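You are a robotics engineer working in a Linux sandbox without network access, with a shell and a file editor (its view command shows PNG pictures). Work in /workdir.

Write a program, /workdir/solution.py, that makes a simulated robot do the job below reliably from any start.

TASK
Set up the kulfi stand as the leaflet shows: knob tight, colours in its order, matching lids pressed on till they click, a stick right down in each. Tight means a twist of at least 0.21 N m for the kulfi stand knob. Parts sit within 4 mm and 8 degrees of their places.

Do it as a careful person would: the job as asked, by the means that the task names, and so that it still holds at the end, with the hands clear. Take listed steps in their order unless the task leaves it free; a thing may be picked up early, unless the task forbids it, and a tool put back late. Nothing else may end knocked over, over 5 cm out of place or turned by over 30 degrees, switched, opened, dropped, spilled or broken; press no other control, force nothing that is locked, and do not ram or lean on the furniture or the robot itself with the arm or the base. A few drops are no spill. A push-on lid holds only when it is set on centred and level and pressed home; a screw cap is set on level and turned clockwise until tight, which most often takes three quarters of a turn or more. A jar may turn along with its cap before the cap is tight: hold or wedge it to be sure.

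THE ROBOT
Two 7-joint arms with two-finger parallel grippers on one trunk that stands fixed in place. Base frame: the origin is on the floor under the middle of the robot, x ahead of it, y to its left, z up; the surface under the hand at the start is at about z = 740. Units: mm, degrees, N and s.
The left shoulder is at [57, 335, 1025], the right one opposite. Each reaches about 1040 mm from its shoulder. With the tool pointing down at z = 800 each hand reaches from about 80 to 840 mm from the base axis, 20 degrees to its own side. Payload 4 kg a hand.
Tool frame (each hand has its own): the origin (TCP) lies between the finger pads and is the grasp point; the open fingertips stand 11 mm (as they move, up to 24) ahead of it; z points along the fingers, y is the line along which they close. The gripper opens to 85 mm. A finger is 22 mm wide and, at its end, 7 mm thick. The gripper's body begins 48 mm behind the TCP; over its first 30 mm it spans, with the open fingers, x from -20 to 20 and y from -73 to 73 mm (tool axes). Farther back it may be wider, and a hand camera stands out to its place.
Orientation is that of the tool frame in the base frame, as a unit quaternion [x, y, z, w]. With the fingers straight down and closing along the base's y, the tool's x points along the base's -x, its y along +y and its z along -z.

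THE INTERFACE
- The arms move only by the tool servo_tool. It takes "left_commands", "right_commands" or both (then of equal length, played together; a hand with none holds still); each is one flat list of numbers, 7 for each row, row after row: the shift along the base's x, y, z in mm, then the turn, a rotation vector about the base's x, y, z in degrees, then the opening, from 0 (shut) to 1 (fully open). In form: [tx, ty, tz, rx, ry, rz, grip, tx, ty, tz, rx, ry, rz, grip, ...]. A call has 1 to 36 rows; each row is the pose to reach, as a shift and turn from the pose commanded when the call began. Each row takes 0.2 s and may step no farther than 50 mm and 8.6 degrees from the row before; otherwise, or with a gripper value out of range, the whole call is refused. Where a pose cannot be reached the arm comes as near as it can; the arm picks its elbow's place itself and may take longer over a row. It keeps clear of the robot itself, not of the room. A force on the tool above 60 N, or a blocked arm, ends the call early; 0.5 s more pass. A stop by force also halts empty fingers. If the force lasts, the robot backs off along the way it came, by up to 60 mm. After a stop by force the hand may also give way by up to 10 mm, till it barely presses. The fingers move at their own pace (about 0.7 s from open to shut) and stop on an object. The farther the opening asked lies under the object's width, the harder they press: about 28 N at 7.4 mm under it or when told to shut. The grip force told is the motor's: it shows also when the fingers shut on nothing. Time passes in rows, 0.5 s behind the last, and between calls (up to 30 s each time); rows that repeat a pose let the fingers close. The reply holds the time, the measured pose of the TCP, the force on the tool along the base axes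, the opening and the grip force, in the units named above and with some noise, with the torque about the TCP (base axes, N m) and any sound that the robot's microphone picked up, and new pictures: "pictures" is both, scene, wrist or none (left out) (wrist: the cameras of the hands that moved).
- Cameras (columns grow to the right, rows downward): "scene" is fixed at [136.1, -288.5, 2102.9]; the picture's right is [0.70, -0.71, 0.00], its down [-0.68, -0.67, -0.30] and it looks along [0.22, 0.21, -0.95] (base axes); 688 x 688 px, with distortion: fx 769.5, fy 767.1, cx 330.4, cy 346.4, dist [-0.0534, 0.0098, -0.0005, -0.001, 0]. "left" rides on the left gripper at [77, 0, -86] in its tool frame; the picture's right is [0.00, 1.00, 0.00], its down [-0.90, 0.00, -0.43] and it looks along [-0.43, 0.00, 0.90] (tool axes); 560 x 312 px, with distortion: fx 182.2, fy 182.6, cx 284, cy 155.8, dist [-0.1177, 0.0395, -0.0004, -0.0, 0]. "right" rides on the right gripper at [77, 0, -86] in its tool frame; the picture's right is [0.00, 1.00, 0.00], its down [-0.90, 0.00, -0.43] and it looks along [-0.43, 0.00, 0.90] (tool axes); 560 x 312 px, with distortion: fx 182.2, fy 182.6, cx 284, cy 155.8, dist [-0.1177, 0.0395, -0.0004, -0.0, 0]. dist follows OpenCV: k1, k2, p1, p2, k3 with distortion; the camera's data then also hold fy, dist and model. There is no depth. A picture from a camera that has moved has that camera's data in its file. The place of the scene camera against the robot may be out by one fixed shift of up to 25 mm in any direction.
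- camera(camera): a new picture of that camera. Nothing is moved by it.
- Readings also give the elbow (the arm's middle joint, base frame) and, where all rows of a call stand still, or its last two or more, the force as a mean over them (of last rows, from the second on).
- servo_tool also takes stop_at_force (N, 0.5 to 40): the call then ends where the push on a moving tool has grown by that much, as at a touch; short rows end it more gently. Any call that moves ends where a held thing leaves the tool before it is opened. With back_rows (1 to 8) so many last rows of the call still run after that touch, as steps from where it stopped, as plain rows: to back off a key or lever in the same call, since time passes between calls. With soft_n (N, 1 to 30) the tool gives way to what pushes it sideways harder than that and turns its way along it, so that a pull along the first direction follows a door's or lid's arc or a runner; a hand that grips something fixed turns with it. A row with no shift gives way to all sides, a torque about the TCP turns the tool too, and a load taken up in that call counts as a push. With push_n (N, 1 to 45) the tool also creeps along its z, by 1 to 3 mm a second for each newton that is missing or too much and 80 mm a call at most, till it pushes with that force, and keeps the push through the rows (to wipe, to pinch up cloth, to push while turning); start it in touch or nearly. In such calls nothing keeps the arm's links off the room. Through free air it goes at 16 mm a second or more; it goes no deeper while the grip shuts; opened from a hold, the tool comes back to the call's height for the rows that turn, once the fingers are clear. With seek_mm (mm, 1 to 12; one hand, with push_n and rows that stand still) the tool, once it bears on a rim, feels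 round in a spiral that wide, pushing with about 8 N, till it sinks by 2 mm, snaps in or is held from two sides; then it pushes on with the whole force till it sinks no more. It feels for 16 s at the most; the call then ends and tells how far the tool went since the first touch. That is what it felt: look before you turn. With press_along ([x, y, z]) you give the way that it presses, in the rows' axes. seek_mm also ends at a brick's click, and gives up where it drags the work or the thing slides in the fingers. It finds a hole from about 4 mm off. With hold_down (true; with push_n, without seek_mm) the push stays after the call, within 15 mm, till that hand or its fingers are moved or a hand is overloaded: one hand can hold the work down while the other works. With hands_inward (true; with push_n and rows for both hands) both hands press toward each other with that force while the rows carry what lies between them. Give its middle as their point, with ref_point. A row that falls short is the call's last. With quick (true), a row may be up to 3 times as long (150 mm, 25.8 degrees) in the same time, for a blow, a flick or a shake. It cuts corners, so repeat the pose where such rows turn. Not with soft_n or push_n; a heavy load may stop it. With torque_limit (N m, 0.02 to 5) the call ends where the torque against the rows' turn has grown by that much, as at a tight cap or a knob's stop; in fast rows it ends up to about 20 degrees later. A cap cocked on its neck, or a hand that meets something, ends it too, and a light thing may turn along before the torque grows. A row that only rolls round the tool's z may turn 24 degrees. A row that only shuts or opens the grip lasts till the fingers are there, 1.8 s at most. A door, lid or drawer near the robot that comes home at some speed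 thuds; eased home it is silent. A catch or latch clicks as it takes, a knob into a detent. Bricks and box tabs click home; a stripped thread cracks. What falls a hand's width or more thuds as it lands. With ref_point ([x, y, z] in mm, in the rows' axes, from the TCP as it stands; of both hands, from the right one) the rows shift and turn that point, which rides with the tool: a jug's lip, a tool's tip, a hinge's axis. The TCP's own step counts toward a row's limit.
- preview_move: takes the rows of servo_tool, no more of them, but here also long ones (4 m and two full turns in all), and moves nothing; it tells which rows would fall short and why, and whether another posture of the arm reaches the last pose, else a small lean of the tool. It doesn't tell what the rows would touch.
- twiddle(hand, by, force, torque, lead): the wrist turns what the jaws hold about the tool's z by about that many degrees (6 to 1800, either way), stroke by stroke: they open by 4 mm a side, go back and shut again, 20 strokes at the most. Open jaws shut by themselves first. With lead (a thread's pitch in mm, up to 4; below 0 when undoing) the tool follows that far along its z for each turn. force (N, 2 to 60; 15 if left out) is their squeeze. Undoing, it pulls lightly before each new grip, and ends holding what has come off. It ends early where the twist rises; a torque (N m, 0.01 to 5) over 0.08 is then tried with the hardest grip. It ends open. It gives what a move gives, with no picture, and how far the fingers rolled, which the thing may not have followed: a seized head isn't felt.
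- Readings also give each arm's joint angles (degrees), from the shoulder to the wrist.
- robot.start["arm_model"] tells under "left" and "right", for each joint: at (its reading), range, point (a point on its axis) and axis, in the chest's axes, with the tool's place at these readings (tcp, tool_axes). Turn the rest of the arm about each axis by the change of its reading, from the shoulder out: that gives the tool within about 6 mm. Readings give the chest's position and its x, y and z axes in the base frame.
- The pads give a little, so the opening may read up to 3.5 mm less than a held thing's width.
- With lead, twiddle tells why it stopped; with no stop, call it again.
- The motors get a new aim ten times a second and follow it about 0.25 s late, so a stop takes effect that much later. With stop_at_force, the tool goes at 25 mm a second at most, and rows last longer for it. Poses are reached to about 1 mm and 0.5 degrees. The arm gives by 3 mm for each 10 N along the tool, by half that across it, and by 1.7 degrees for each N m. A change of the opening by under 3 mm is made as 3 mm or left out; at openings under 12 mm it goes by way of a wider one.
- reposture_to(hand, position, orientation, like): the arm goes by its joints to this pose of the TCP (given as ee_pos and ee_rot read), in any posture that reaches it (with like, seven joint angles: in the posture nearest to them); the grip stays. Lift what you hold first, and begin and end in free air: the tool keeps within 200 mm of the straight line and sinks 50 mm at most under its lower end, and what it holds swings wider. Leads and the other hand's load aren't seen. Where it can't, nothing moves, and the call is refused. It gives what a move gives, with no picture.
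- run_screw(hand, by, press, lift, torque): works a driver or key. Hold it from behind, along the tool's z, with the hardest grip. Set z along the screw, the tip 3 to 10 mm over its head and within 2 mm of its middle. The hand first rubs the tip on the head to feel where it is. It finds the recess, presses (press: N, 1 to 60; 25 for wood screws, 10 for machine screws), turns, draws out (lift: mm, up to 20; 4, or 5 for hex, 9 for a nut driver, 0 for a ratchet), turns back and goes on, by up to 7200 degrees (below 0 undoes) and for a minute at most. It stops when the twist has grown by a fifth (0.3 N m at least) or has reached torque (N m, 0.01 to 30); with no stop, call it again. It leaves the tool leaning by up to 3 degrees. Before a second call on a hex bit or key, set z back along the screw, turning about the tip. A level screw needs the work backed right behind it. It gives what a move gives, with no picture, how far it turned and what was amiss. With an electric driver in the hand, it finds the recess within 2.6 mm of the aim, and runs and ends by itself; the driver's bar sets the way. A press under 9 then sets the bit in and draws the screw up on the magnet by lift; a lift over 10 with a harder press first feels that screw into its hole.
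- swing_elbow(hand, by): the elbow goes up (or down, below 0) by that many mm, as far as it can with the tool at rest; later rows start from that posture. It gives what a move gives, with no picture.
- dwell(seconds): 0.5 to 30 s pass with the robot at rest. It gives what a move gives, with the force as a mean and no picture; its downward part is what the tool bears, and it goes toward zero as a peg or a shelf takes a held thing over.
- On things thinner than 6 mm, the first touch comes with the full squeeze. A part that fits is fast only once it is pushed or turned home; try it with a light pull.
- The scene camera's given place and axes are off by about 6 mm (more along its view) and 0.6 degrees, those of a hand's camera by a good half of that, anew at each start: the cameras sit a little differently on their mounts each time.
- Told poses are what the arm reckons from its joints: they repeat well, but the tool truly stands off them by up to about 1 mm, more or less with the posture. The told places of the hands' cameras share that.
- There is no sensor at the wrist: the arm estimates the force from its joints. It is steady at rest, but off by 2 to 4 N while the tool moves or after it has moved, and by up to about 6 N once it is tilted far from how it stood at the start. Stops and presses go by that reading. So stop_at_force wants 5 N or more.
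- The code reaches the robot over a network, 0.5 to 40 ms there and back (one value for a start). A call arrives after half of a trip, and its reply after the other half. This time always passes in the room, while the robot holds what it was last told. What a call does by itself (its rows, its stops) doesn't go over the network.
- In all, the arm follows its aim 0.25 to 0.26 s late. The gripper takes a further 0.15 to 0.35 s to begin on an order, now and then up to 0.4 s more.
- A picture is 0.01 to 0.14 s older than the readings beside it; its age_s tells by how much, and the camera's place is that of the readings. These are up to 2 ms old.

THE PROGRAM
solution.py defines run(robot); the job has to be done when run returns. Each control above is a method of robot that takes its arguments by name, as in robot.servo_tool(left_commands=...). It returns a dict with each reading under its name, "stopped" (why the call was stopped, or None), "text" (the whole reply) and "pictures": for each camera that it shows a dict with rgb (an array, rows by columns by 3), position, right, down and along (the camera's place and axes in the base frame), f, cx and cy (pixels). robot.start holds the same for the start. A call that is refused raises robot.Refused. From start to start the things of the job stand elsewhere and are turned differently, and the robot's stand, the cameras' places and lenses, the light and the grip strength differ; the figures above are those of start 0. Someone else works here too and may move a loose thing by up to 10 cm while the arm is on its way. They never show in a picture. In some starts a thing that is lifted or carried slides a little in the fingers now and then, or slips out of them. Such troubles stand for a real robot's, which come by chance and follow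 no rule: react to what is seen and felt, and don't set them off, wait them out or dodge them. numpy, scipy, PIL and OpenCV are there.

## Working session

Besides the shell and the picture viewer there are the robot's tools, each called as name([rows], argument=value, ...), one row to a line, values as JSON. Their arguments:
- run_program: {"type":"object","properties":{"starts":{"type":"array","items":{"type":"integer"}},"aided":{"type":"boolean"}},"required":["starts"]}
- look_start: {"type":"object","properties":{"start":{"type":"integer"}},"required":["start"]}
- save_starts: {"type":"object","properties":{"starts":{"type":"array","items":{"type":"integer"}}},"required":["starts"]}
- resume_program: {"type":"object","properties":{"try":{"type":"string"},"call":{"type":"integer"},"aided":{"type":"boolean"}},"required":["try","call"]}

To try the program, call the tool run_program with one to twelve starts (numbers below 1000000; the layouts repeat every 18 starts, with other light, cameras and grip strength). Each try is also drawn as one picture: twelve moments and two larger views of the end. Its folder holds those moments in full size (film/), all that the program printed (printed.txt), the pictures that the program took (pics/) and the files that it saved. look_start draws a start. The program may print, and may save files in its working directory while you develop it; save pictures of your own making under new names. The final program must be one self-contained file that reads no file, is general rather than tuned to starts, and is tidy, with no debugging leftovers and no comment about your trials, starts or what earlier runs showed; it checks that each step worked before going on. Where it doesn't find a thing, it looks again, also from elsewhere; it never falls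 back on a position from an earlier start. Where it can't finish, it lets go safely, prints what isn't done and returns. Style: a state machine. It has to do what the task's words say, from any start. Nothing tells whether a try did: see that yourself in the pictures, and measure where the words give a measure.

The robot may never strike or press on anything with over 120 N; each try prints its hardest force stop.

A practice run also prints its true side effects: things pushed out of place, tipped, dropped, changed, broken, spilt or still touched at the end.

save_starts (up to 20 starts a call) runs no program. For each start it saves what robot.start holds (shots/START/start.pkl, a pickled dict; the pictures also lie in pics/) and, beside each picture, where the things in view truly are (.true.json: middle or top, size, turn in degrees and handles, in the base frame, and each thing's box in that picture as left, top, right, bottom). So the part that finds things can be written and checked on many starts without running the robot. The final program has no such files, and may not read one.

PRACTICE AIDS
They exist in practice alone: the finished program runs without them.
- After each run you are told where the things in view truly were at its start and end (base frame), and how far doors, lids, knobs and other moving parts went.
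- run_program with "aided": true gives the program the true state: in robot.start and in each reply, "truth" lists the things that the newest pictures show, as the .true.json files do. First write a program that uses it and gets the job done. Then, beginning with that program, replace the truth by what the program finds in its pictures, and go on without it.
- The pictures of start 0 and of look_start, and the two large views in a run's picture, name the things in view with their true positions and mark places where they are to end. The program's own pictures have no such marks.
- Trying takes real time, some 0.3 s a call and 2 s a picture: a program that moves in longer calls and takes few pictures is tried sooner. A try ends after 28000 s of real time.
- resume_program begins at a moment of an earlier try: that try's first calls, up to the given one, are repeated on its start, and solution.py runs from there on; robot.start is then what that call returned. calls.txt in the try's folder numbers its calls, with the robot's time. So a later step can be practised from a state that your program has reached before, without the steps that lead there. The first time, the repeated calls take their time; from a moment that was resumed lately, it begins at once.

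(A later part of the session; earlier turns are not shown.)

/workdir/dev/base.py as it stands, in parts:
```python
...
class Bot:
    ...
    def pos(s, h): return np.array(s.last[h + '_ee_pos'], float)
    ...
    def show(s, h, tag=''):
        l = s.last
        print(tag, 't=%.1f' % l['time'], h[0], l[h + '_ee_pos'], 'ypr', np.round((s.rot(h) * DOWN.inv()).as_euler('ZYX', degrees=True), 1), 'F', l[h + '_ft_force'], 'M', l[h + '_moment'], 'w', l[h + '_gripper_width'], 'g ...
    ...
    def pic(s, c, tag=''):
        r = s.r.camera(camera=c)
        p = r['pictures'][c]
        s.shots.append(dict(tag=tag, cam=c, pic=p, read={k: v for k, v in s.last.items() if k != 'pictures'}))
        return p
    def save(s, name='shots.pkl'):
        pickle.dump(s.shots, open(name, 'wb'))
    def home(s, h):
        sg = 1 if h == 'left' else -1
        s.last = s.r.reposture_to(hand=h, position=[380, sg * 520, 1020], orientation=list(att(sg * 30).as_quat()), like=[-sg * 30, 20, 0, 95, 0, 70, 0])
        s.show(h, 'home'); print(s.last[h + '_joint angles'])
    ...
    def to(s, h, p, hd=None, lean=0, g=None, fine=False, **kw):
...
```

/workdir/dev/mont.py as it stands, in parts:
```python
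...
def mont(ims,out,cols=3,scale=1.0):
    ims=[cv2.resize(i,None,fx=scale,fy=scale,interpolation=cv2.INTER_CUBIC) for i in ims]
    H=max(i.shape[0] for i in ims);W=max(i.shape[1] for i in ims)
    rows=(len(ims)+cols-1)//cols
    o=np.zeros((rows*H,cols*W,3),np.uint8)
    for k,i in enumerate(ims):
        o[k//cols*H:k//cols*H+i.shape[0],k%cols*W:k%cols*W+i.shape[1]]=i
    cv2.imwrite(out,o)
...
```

```bash
cd /workdir; cat dev/cal1.py; cat dev/m1.py; cat dev/e6.py; cat dev/mont.py; ls shots/0 shots/0/pics; python3 -c "
import json
d=json.load(open('shots/0/pics/000_scene.true.json'))
print(json.dumps(d)[:2500])"
```

```text
from vis0 import *
np.set_printoptions(precision=2,suppress=True,linewidth=200)
S=pickle.load(open('../runs/004_start6/shots.pkl','rb'))
V=[View(s['pic']) for s in S if s['tag']=='plate']
def circles(x):
    c=np.array([x[6],x[7],x[8]]); out=[(c,x[10],-1)]
    for k in range(6):
        a=np.radians(x[9]+60*k); out.append((c+x[11]*np.array([np.cos(a),np.sin(a),0]),x[12],1))
    return out
best=max(((sum(-V[1].g[int(p[1]),int(p[0])].sum() for p in V[1].px(np.array([c for c,_,_ in circles([0]*6+[613,225,743,a,88,62,17])[1:]])+d)),a) for a in range(0,60,2) for d in [0]))
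x=np.array([0]*6+[613,225,743,-136+30 if abs((best[1]+106+30)%60-30)<15 else -136,88,62,17.5],float); print(best,x)
for it in range(4):
    data=[]
    for v in V:
        v.set(x[:6])
        for i,(c,r,pol) in enumerate(circles(x)):
            e=v.edges(c,r,reach=[7,4,3,3][it],n=120 if i==0 else 40,pol=pol)
            if len(e): data.append((v,i,np.c_[v.norm(e),np.ones(len(e))]))
    def res(x):
        cs=circles(x); o=[]
        for v in V: v.set(x[:6])
        for v,i,n in data:
            c,r,_=cs[i]; d=n@v.R.T; t=(c[2]-v.C[2])/d[:,2]; p=v.C+d*t[:,None]
            o.append((np.linalg.norm(p-c,axis=1)-r)*182/t)
        return np.concatenate(o)
    r=least_squares(res,x,loss='cauchy',f_scale=.3); x=r.x; print(x,np.median(abs(r.fun)))
fix=x[:6].copy()
for v in V:
    dd=[d for d in data if d[0] is v]; v.set(fix)
    def res(y):
        xx=x.copy(); xx[6:10]=y; cs=circles(xx); o=[]
        for _,i,n in dd:
            c,r,_=cs[i]; d=n@v.R.T; t=(c[2]-v.C[2])/d[:,2]; p=v.C+d*t[:,None]
            o.append((np.linalg.norm(p-c,axis=1)-r)*182/t)
        return np.concatenate(o)
    r=least_squares(res,x[6:10],loss='cauchy',f_scale=.3); print(r.x,np.median(abs(r.fun)))
np.save('fixL6.npy',fix)
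from vis0 import *
from mont import mont
np.set_printoptions(precision=2,suppress=True,linewidth=200)
S=pickle.load(open('../runs/004_start6/shots.pkl','rb')); S3=pickle.load(open('../runs/003_start6/shots.pkl','rb'))
fixL=np.load('fixL6.npy')
for h in ('left','right'):
  V=[View(s['pic']) for s in S if s['tag']=='stand' and s['cam']==h]
  x=np.array((list(fixL) if h=='left' else [0]*6)+[563,-75,746,88])
  for it in range(4):
    data=[]
    for v in V:
        v.set(x[:6]); e=v.edges(x[6:9],x[9],reach=[7,4,3,3][it],n=120,pol=-1); data.append((v,np.c_[v.norm(e),np.ones(len(e))]))
    def res(x):
        o=[]
        for v,n in data:
            v.set(x[:6]); d=n@v.R.T; t=(x[8]-v.C[2])/d[:,2]; p=v.C+d*t[:,None]
            o.append((np.linalg.norm(p-x[6:9],axis=1)-x[9])*182/t)
        if h=='left': o.append((x[:6]-fixL)*100)
        return np.concatenate(o)
    r=least_squares(res,x,loss='soft_l1',f_scale=.3); x=r.x
  print(h,x,np.median(abs(r.fun)))
fixR=x[:6]; np.save('fixR6.npy',fixR)
def grid(im,z1,res,half):
    im=im[:,:,::-1].copy()
    for z in range(740,int(z1),10):
        y=int((z1-z)/res); cv2.line(im,(0,y),(12,y),(0,255,0),1); cv2.putText(im,str(z),(14,y+4),0,.4,(0,255,0),1)
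    for t in range(-20,21,5):
        xx=int((t+half)/res); cv2.line(im,(xx,0),(xx,10 if t%10 else 20),(0,255,0),1)
    return im
ims=[]
f=lambda s:View(s['pic'],fixL if s['cam']=='left' else fixR)
T={s['tag']:s for s in S3}
ims.append(grid(f(T['knob side']).vert(x[6:8],30,735,835,.125),835,.125,30))
ims.append(grid(f(T['stand side']).vert(x[6:8],30,735,835,.125),835,.125,30))
ims.append(grid(f(T['knob side']).vert([420,-93],30,735,835,.125),835,.125,30))
ims.append(grid(f(T['stand side']).vert([569,59],30,735,835,.125),835,.125,30))
ims.append(grid(f(T['plate side']).vert([612.7,226.1],30,735,835,.125),835,.125,30))
ims.append(grid(f(T['lid side']).vert([398,-400],30,735,835,.125),835,.125,30))
ims.append(grid(f(T['knob side']).vert([415,51],30,735,835,.125),835,.125,30))
ims.append(grid(f(T['sticks side']).vert([697,-297],30,735,835,.125),835,.125,30))
mont(ims,'../v/a.png',4)
def g2(im,half,res):
    im=im[:,:,::-1].copy(); c=int(half/res)
    for r in range(5,int(half),5):
        for a in range(0,360,30): cv2.circle(im,(int(c+r/res*np.cos(np.radians(a))),int(c+r/res*np.sin(np.radians(a)))),1,(0,255,0),-1)
    return im
ims=[g2(f(T['plate top']).ground([612.7,226.1],757,30,.125),30,.125),g2(f(T['stand top']).ground(x[6:8],805,30,.125),30,.125),
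g2(f(T['stand top']).ground(x[6:8]+62*np.array([np.cos(np.radians(-94)),np.sin(np.radians(-94))]),750,30,.125),30,.125),g2(f(T['mould top']).ground([569,60],826,30,.125),30,.125),
g2(f(T['knob']).ground([401,-193],758,30,.125),30,.125),g2(f(T['knob']).ground([420,-93],766,30,.125),30,.125),g2(f(T['mould']).ground([569,60],826,30,.125),30,.125),g2(f(T['lid']).ground([398,-400],751,30,.125),30,.125)]
mont(ims,'../v/b.png',4)
import time
def run(robot):
    b = Bot(robot); S = np.array([561.65, -73.9]); h = 'right'
    b.show(h)
    for i in range(12):
        b.rel(h, [0, 0, -2.5], n=1); b.show(h, 'press')
        if b.last[h + '_ft_force'][2] > 38: break
    b.pic(h, 'lid on')
    b.rel(h, [0, 0, 10]); b.show(h, 'unload')
    b.rel(h, [0, 0, 10]); b.show(h, 'unload')
    b.rel(h, [0, 0, 10]); b.show(h, 'unload')
    b.rel(h, [0, 0, 20]); b.show(h, 'lift'); print(b.truth('mould')); b.pic(h)
    b.save()
import sys,cv2,numpy as np
def mont(ims,out,cols=3,scale=1.0):
    ims=[cv2.resize(i,None,fx=scale,fy=scale,interpolation=cv2.INTER_CUBIC) for i in ims]
    H=max(i.shape[0] for i in ims);W=max(i.shape[1] for i in ims)
    rows=(len(ims)+cols-1)//cols
    o=np.zeros((rows*H,cols*W,3),np.uint8)
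    for k,i in enumerate(ims):
        o[k//cols*H:k//cols*H+i.shape[0],k%cols*W:k%cols*W+i.shape[1]]=i
    cv2.imwrite(out,o)
if __name__=='__main__':
    mont([cv2.imread(f) for f in sys.argv[4:]],sys.argv[1],int(sys.argv[2]),float(sys.argv[3]))
shots/0:
pics
start.pkl

shots/0/pics:
000_left.json
000_left.png
000_left.true.json
000_right.json
000_right.png
000_right.true.json
000_scene.json
000_scene.png
000_scene.true.json
{"time_s": 0.0, "things": [{"name": "kulfi stand", "centre": [540.0, -43.0, 780.0], "size": [176.0, 176.0, 81.0], "yaw": -93.0, "tilt": 0, "foot_top_z": [740.0, 821.0], "box": [347, 288, 441, 377]}, {"name": "holed kulfi plate", "centre": [541.0, 195.0, 748.0], "size": [177.0, 176.0, 16.0], "yaw": -96.0, "tilt": 0, "foot_top_z": [740.0, 756.0], "box": [259, 209, 350, 293]}, {"name": "filled kulfi mould", "centre": [353.0, 32.0, 782.0], "size": [42.0, 42.0, 85.0], "yaw": 2.0, "tilt": 0, "foot_top_z": [740.0, 825.0], "box": [280, 349, 304, 380]}, {"name": "kulfi stick", "centre": [679.0, -265.0, 813.0], "size": [6.0, 5.0, 130.0], "yaw": -118.0, "tilt": 0, "foot_top_z": [748.0, 878.0], "box": [536, 336, 554, 357]}, {"name": "filled kulfi mould", "centre": [452.0, 352.0, 782.0], "size": [42.0, 42.0, 85.0], "yaw": 150.0, "tilt": 0, "foot_top_z": [740.0, 825.0], "box": [197, 198, 222, 235]}, {"name": "kulfi stick", "centre": [662.0, -302.0, 813.0], "size": [6.0, 5.0, 130.0], "yaw": -118.0, "tilt": 1, "foot_top_z": [748.0, 878.0], "box": [545, 357, 566, 377]}, {"name": "filled kulfi mould", "centre": [279.0, 263.0, 782.0], "size": [42.0, 42.0, 85.0], "yaw": 107.0, "tilt": 0, "foot_top_z": [740.0, 825.0], "box": [159, 290, 187, 324]}, {"name": "kulfi stick", "centre": [642.0, -336.0, 813.0], "size": [6.0, 5.0, 130.0], "yaw": -118.0, "tilt": 0, "foot_top_z":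 [748.0, 878.0], "box": [553, 379, 573, 397]}, {"name": "filled kulfi mould", "centre": [352.0, 271.0, 782.0], "size": [42.0, 42.0, 85.0], "yaw": 136.0, "tilt": 0, "foot_top_z": [740.0, 825.0], "box": [186, 261, 213, 296]}, {"name": "kulfi stick", "centre": [624.0, -372.0, 813.0], "size": [6.0, 5.0, 130.0], "yaw": -118.0, "tilt": 2, "foot_top_z": [748.0, 878.0], "box": [562, 402, 584, 418]}, {"name": "filled kulfi mould", "centre": [320.0, 168.0, 782.0], "size": [42.0, 42.0, 85.0], "yaw": 44.0, "tilt": 0, "foot_top_z": [740.0, 825.0], "box": [212, 311, 237, 344]}, {"name": "kulfi stick", "centre": [605.0, -408.0, 813.0], "size": [6.0, 5.0, 130.0], "yaw": -118.0, "tilt": 1, "foot_top_z": [748.0, 878.0], "box": [571, 425, 594, 440]}, {"name": "filled kulfi mould", "centre": [395.0, 140.0, 782.0], "size": [42.0, 42.0, 85.0], "yaw": 69.0, "tilt": 0, "foot_top_z": [740.0, 825.0], "box": [254, 293, 278, 327]}, {"name": "kulfi stick", "centre": [585.0, -442.0, 813.0], "size": [6.0, 5.0, 130.0], "yaw": -118.0, "tilt": 0, "foot_top_z": [748.0, 878.0], "box": [580, 448, 602, 461]}, {"name": "kulfi stand knob", "centre": [
```

```bash
cd /workdir; python3 dev/mont.py v/a.png 3 0.9 shots/{0,1,2,3,4,5}/pics/000_scene.png;  python3 dev/mont.py v/b.png 3 0.9 shots/{6,7,8,9,10,11}/pics/000_scene.png; python3 dev/mont.py v/c.png 3 0.9 shots/{12,13,14,15,16,17}/pics/000_scene.png; python3 - <<'E'
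import pickle,json
d=pickle.load(open('shots/0/start.pkl','rb'))
print(d.keys()); print(json.dumps(d['arm_model'])); print(d['text'][:1500])
E
```

```text
dict_keys(['stopped', 'text', 'time', 'left_ee_pos', 'left_ee_rot', 'left_ft_force', 'left_moment', 'left_gripper_width', 'left_gripper_force', 'left_joint angles', 'left_elbow', 'right_ee_pos', 'right_ee_rot', 'right_ft_force', 'right_moment', 'right_gripper_width', 'right_gripper_force', 'right_joint angles', 'right_elbow', 'chest position', 'chest axes', 'pictures', 'arm_model'])
{"left": {"at": [-32.56, 30.81, -60.63, 80.87, 26.73, 83.5, 152.5], "range": [[-175.0, 175.0], [-126.0, 126.0], [-175.0, 175.0], [2.0, 145.0], [-175.0, 175.0], [-117.0, 117.0], [-175.0, 175.0]], "point": [[60.0, 330.0, -128.4], [57.1, 334.5, 0.0], [144.5, 397.9, 180.7], [233.0, 450.7, 364.2], [414.5, 350.1, 343.8], [507.9, 301.5, 331.9], [508.1, 301.3, 164.5]], "axis": [[0.0, 0.0, -1.0], [-0.5382, 0.8428, 0.0], [0.4317, 0.2757, 0.8589], [0.3669, 0.8162, -0.4464], [0.8821, -0.4576, -0.1118], [0.4606, 0.8876, 0.0006], [0.0016, -0.0001, -1.0]], "slides": [false, false, false, false, false, false, false], "tcp": [508.3, 301.3, 22.4], "tool_axes": [[-1.0, -0.0012, -0.0016], [-0.0012, 1.0, -0.0001], [0.0016, -0.0001, -1.0]]}, "right": {"at": [-1.2, 32.07, -38.7, 76.21, 19.81, 78.43, 142.93], "range": [[-175.0, 175.0], [-126.0, 126.0], [-175.0, 175.0], [2.0, 145.0], [-175.0, 175.0], [-117.0, 117.0], [-175.0, 175.0]], "point": [[60.0, -330.0, -128.4], [59.9, -335.4, 0.0], [171.4, -344.1, 178.3], [279.8, -341.4, 358.7], [439.4, -213.2, 319.0], [522.1, -150.4, 297.8], [522.0, -150.3, 130.3]], "axis": [[0.0, 0.0, 1.0], [0.021, 0.9998, 0.0], [-0.5308, 0.0111, -0.8474], [-0.5134, 0.7913, 0.332], [-0.7814, -0.591, 0.2003], [-0.6032, 0.7976, -0.0001], [-0.0002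, 0.0, 1.0]], "slides": [false, false, false, false, false, false, false], "tcp": [522.1, -150.3, -11.7], "tool_axes": [[-1.0, -0.0005, -0.0002], [-0.0005, 1.0, 0.0], [0.0002, 0.0, -1.0]]}}
time: 0.0
left_ee_pos: [508.1, 301.5, 1047.2]
left_ee_rot: [-0.001, 1.0, 0.0, 0.001]
left_ft_force: [0.0, 0.0, 0.0]
left_moment: [0.0, 0.0, 0.0]
left_gripper_width: 85.2
left_gripper_force: 0.1
left_joint angles: [-32.6, 30.8, -60.6, 80.9, 26.7, 83.5, 152.5]
left_elbow: [233.1, 451.0, 1388.9]
right_ee_pos: [522.1, -150.0, 1013.0]
right_ee_rot: [-0.001, 1.0, 0.0, 0.0]
right_ft_force: [0.0, 0.0, 0.0]
right_moment: [0.0, 0.0, 0.0]
right_gripper_width: 85.2
right_gripper_force: 0.0
right_joint angles: [-1.2, 32.1, -38.7, 76.2, 19.8, 78.4, 142.9]
right_elbow: [280.1, -340.9, 1382.9]
chest position: [-0.0, 0.0, 1024.7]
chest axes: [[1.0, 0.0004, 0.0], [-0.0004, 1.0, 0.0], [0.0, 0.0, 1.0]]
```

View /workdir/v/a.png

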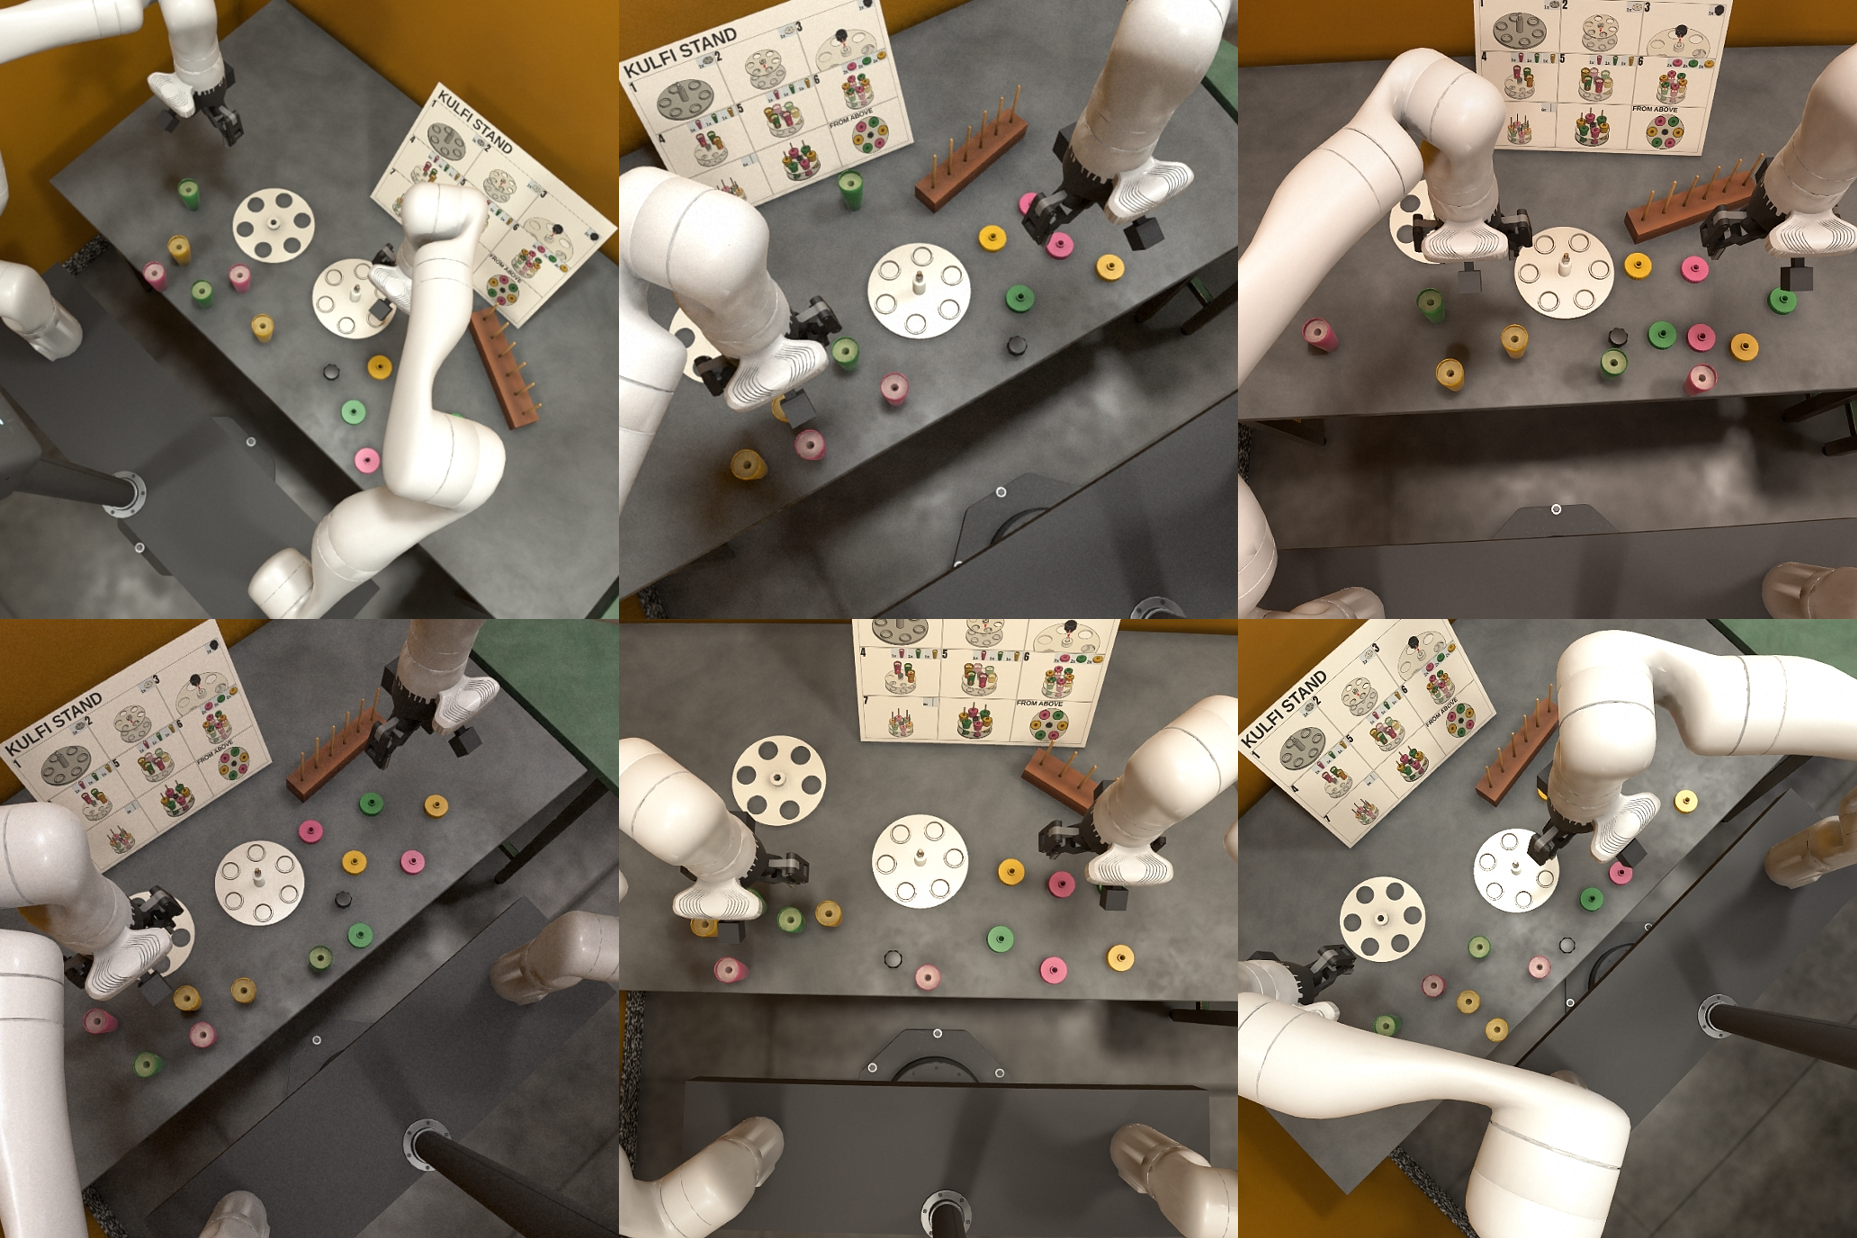

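```bash
cd /workdir; python3 - <<'E'
import pickle,cv2,sys
sys.path.insert(0,'dev')
from mont import mont
for r in ('003','008'):
    S=pickle.load(open(f'runs/{r}_start6/shots.pkl','rb'))
    ims=[]
    for s in S:
        if s['cam']=='scene': continue
        im=s['pic']['rgb'][:,:,::-1].copy(); cv2.putText(im,s['tag']+' '+str(s['read'][s['cam']+'_ee_pos']),(5,15),0,.5,(0,255,0),1); ims.append(im)
    print(r,len(ims),[s['tag'] for s in S])
    mont(ims[:15],f'v/{r}.png',3)
E
```

```text
003 15 ['plate top', 'plate', 'plate side', 'mould', 'mould top', 'stand', 'stand', 'stand top', 'stand side', 'knob', 'knob side', 'lid', 'lid side', 'sticks', 'sticks side']
008 21 ['mould', 'mould held', 'mould held', 'mould over', 'mould in', 'mould done', 'lid', 'lid held', 'lid held', 'lid over', 'lid over', 'lid on', 'lid done', 'stick', 'stick', 'stick held', 'stick held', 'stick over', 'stick over', 'stick in', 'stick done']
```

View /workdir/v/008.png

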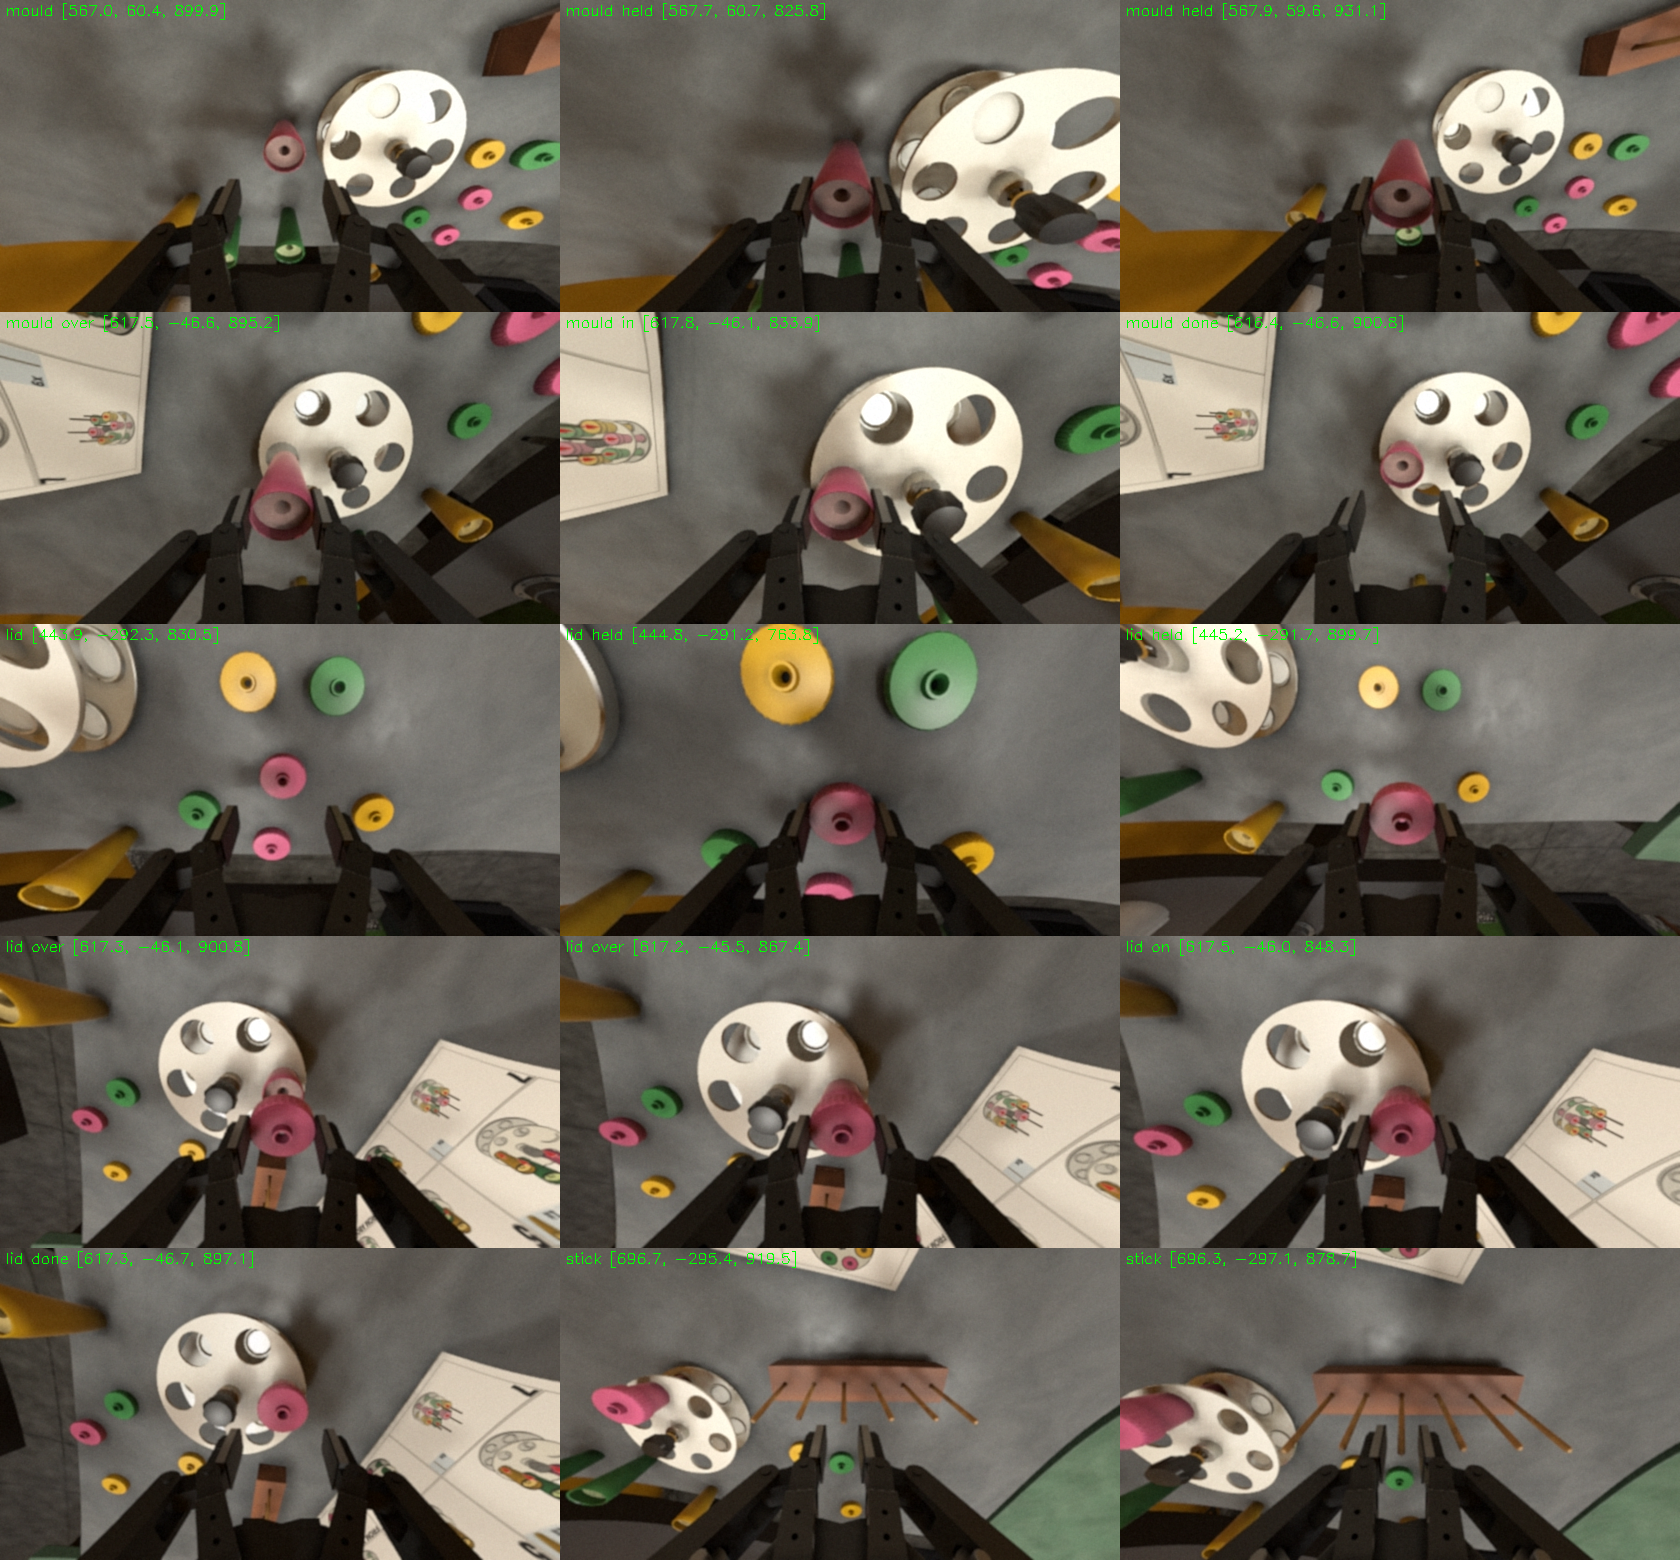

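View /workdir/v/003.png

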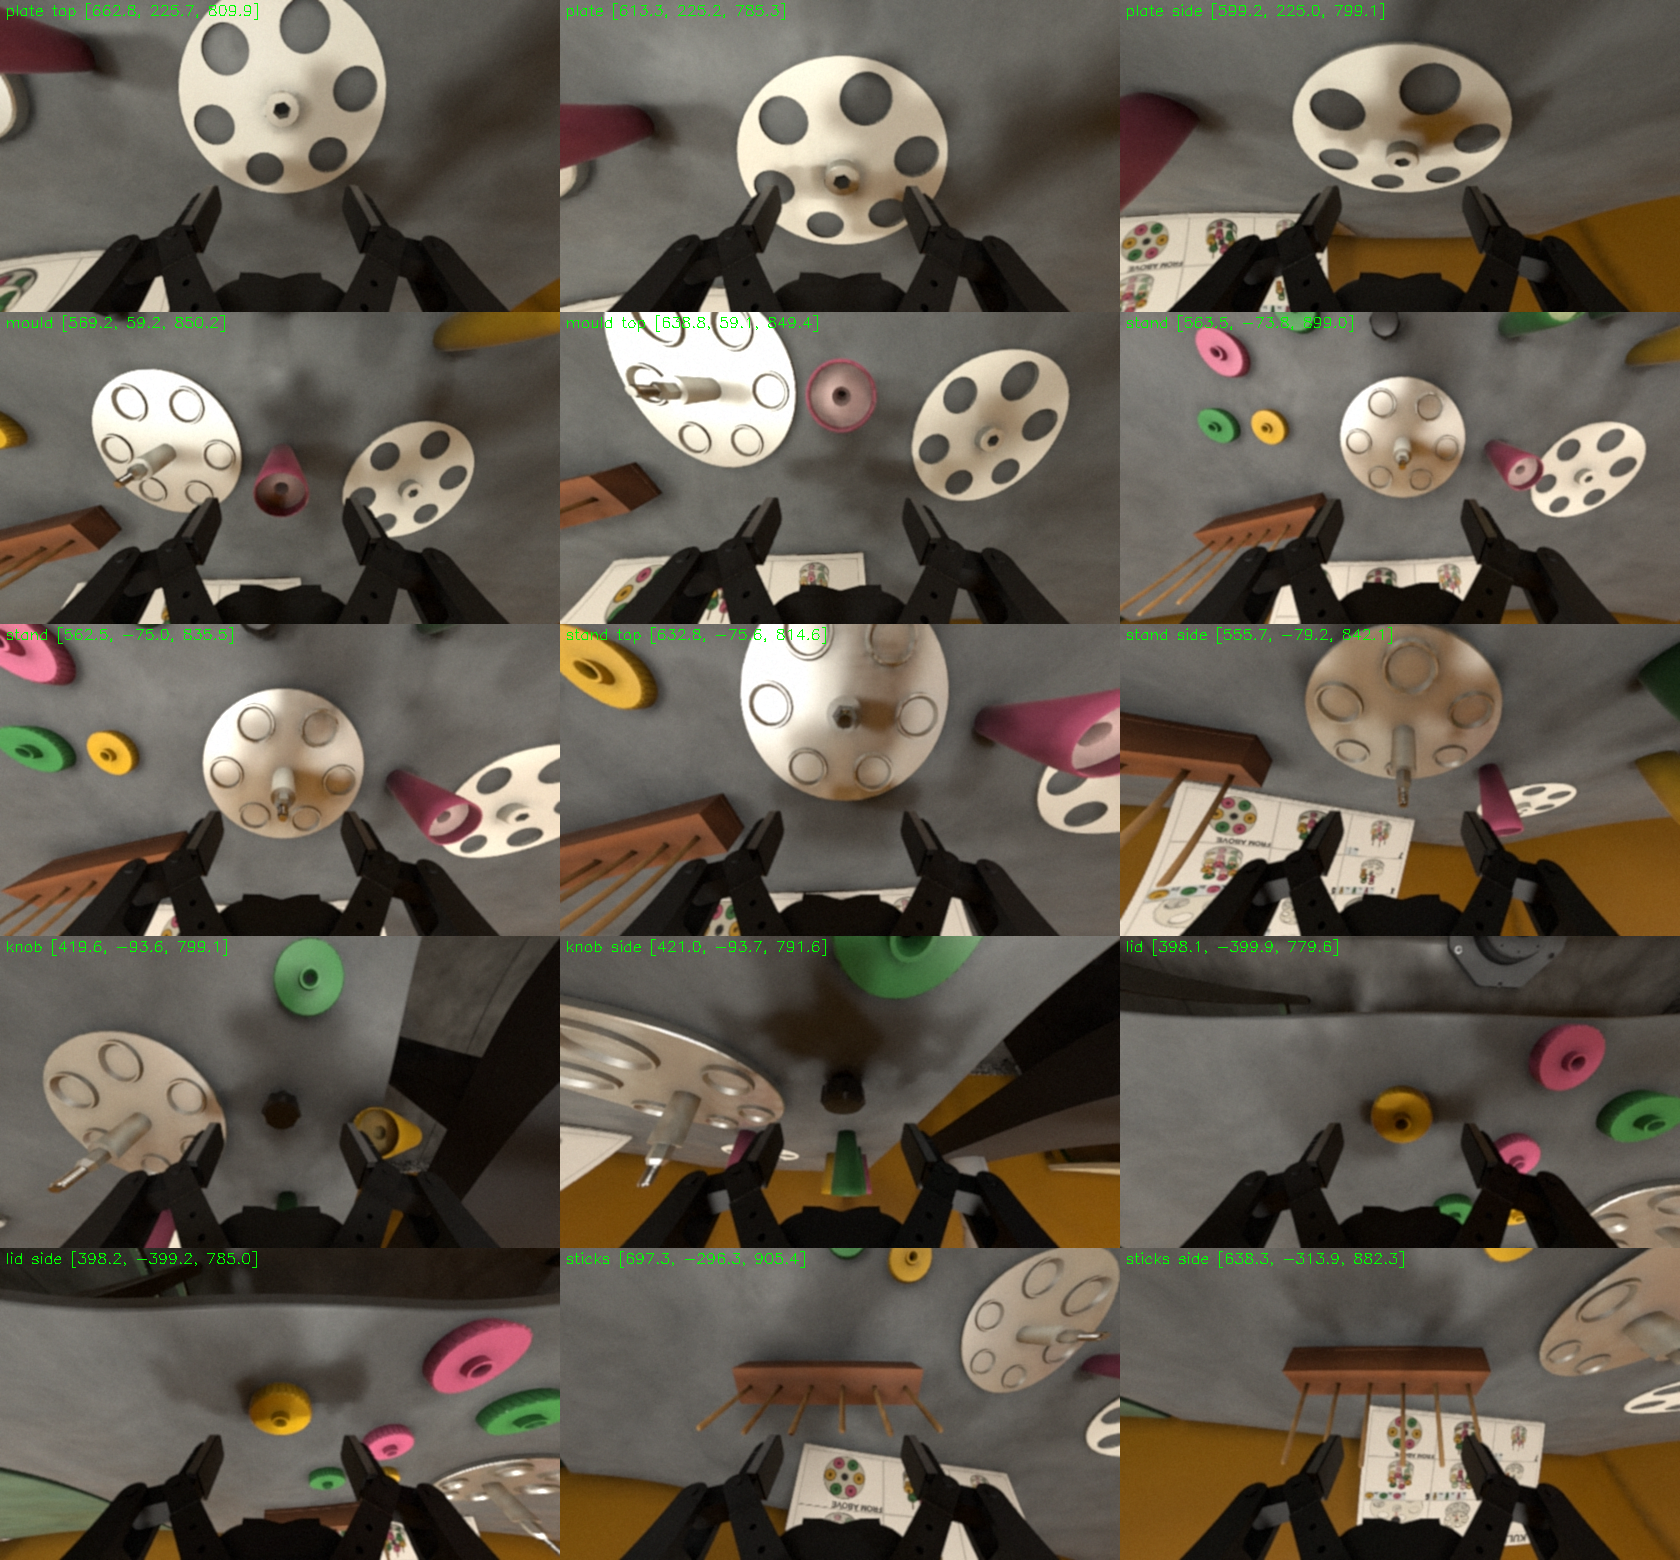

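```bash
cd /workdir; python3 - <<'E'
import json,collections,pickle
names=collections.Counter()
for i in range(18):
    T={}
    for c in ('scene','left','right'):
        for t in json.load(open(f'shots/{i}/pics/000_{c}.true.json'))['things']:
            T[(t['name'],tuple(t['centre']))]=t
    for k,t in T.items():
        names[t['name']]+=1
    d=pickle.load(open(f'shots/{i}/start.pkl','rb'))
    print(i,d['pictures']['scene']['position'],d['left_ee_pos'],d['right_ee_pos'],[(t['name'],t['centre'],t['size'],t['yaw'],t['foot_top_z']) for t in T.values() if not any(w in t['name'] for w in ('mould','stick','lid','plate','knob')) and t['name']!='kulfi stand'])
print(names)
E
cat > dev/e7.py <<'E'
def run(robot):
    b = Bot(robot)
    b.home('left'); b.home('right')
    b.pic('scene', 'park'); tr = robot.camera(camera='scene')
    T = tr['truth'] if 'truth' in tr else b.last['truth']
    S = [t for t in list(T) + list(robot.start['truth']) if t['name'] == 'kulfi stand'][0]['centre']
    b.shots[-1]['truth'] = T
    b.pic('left', 'park'); b.pic('right', 'park')
    for h, sg in (('left', 1), ('right', -1)):
        az = math.degrees(math.atan2(S[1] - sg * 335, S[0] - 57))
        b.to(h, np.array([450, sg * 260, 1020.]), sg * 0, 12); b.pic(h, 'survey'); b.show(h); print(b.last[h + '_joint angles'])
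        for dh, z, back, lean in ((0, 980, 20, 20), (95, 905, 20, 0), (0, 880, 25, 0), (-95, 905, 20, 0)):
            hd = az + dh; e = np.array([math.cos(math.radians(hd)), math.sin(math.radians(hd)), 0])
            b.to(h, np.array([S[0], S[1], z]) - back * e - (60 * e if lean else 0), hd, lean); b.pic(h, 'cal'); b.show(h); print(b.last[h + '_joint angles'])
        if h == 'left':
            b.to(h, b.pos(h) + [0, 0, 40], az); b.to(h, np.array([380, 520, 1020.]), 30)
    b.save()
E
cd dev; cat base.py e7.py > ../solution.py
```

```text
0 [ 136.1 -288.5 2102.9] [508.1, 301.5, 1047.2] [522.1, -150.0, 1013.0] []
1 [ 244.5  228.9 1729.3] [466.5, 278.6, 1070.3] [449.6, -95.7, 1082.3] []
2 [ 192.    46.3 1760.3] [531.5, 114.5, 1001.4] [493.9, -228.5, 1062.6] []
3 [ 199.7  103.4 1784.8] [433.9, 152.4, 1101.6] [444.5, -313.2, 1076.4] []
4 [ 323.1   61.7 1784.1] [471.5, 270.8, 1028.9] [517.7, -165.2, 1026.9] []
5 [ 287.3  199.2 1786.5] [459.9, 425.7, 1084.2] [374.9, 31.0, 1104.7] []
6 [ 240.4 -416.6 2172.3] [442.7, 122.7, 1055.1] [296.7, -584.7, 1095.9] []
7 [ 217.9 -129.1 2107.4] [572.7, 378.8, 999.9] [537.5, -79.6, 1003.8] []
8 [ 257.9 -243.8 2144.9] [475.6, 261.7, 1050.9] [518.8, -162.0, 1001.9] []
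9 [ 295.9  123.7 1840.6] [507.8, 193.4, 1017.3] [489.9, -236.0, 1017.6] []
10 [ 370.5   87.1 1789.1] [409.5, 209.2, 1087.9] [486.1, -242.8, 1045.8] []
11 [ 334.   116.2 1797.5] [467.7, 417.6, 1066.2] [372.2, -53.6, 1055.9] []
12 [ 294.6 -147.2 1849.9] [517.8, 164.5, 1027.0] [487.4, -242.3, 1011.2] []
13 [ -68.9  113.4 2069.5] [476.1, 260.4, 1081.5] [529.6, -121.7, 1008.4] []
14 [  87.5 -244.8 2049.4] [440.4, 318.2, 1103.8] [535.9, -83.7, 996.7] []
15 [ 293.9   40.  1796.9] [498.2, 218.2, 1020.3] [415.5, -196.2, 1080.5] []
16 [ 115.   -12.2 1775.6] [521.5, 348.1, 1015.8] [506.4, -196.7, 1017.4] []
17 [ 446.6  337.3 1786. ] [458.1, 393.5, 1036.2] [528.7, -125.6, 1025.3] []
Counter({'filled kulfi mould': 108, 'kulfi stick': 108, 'kulfi stand': 18, 'holed kulfi plate': 18, 'kulfi stand knob': 18, 'kulfi mould lid': 18})
```

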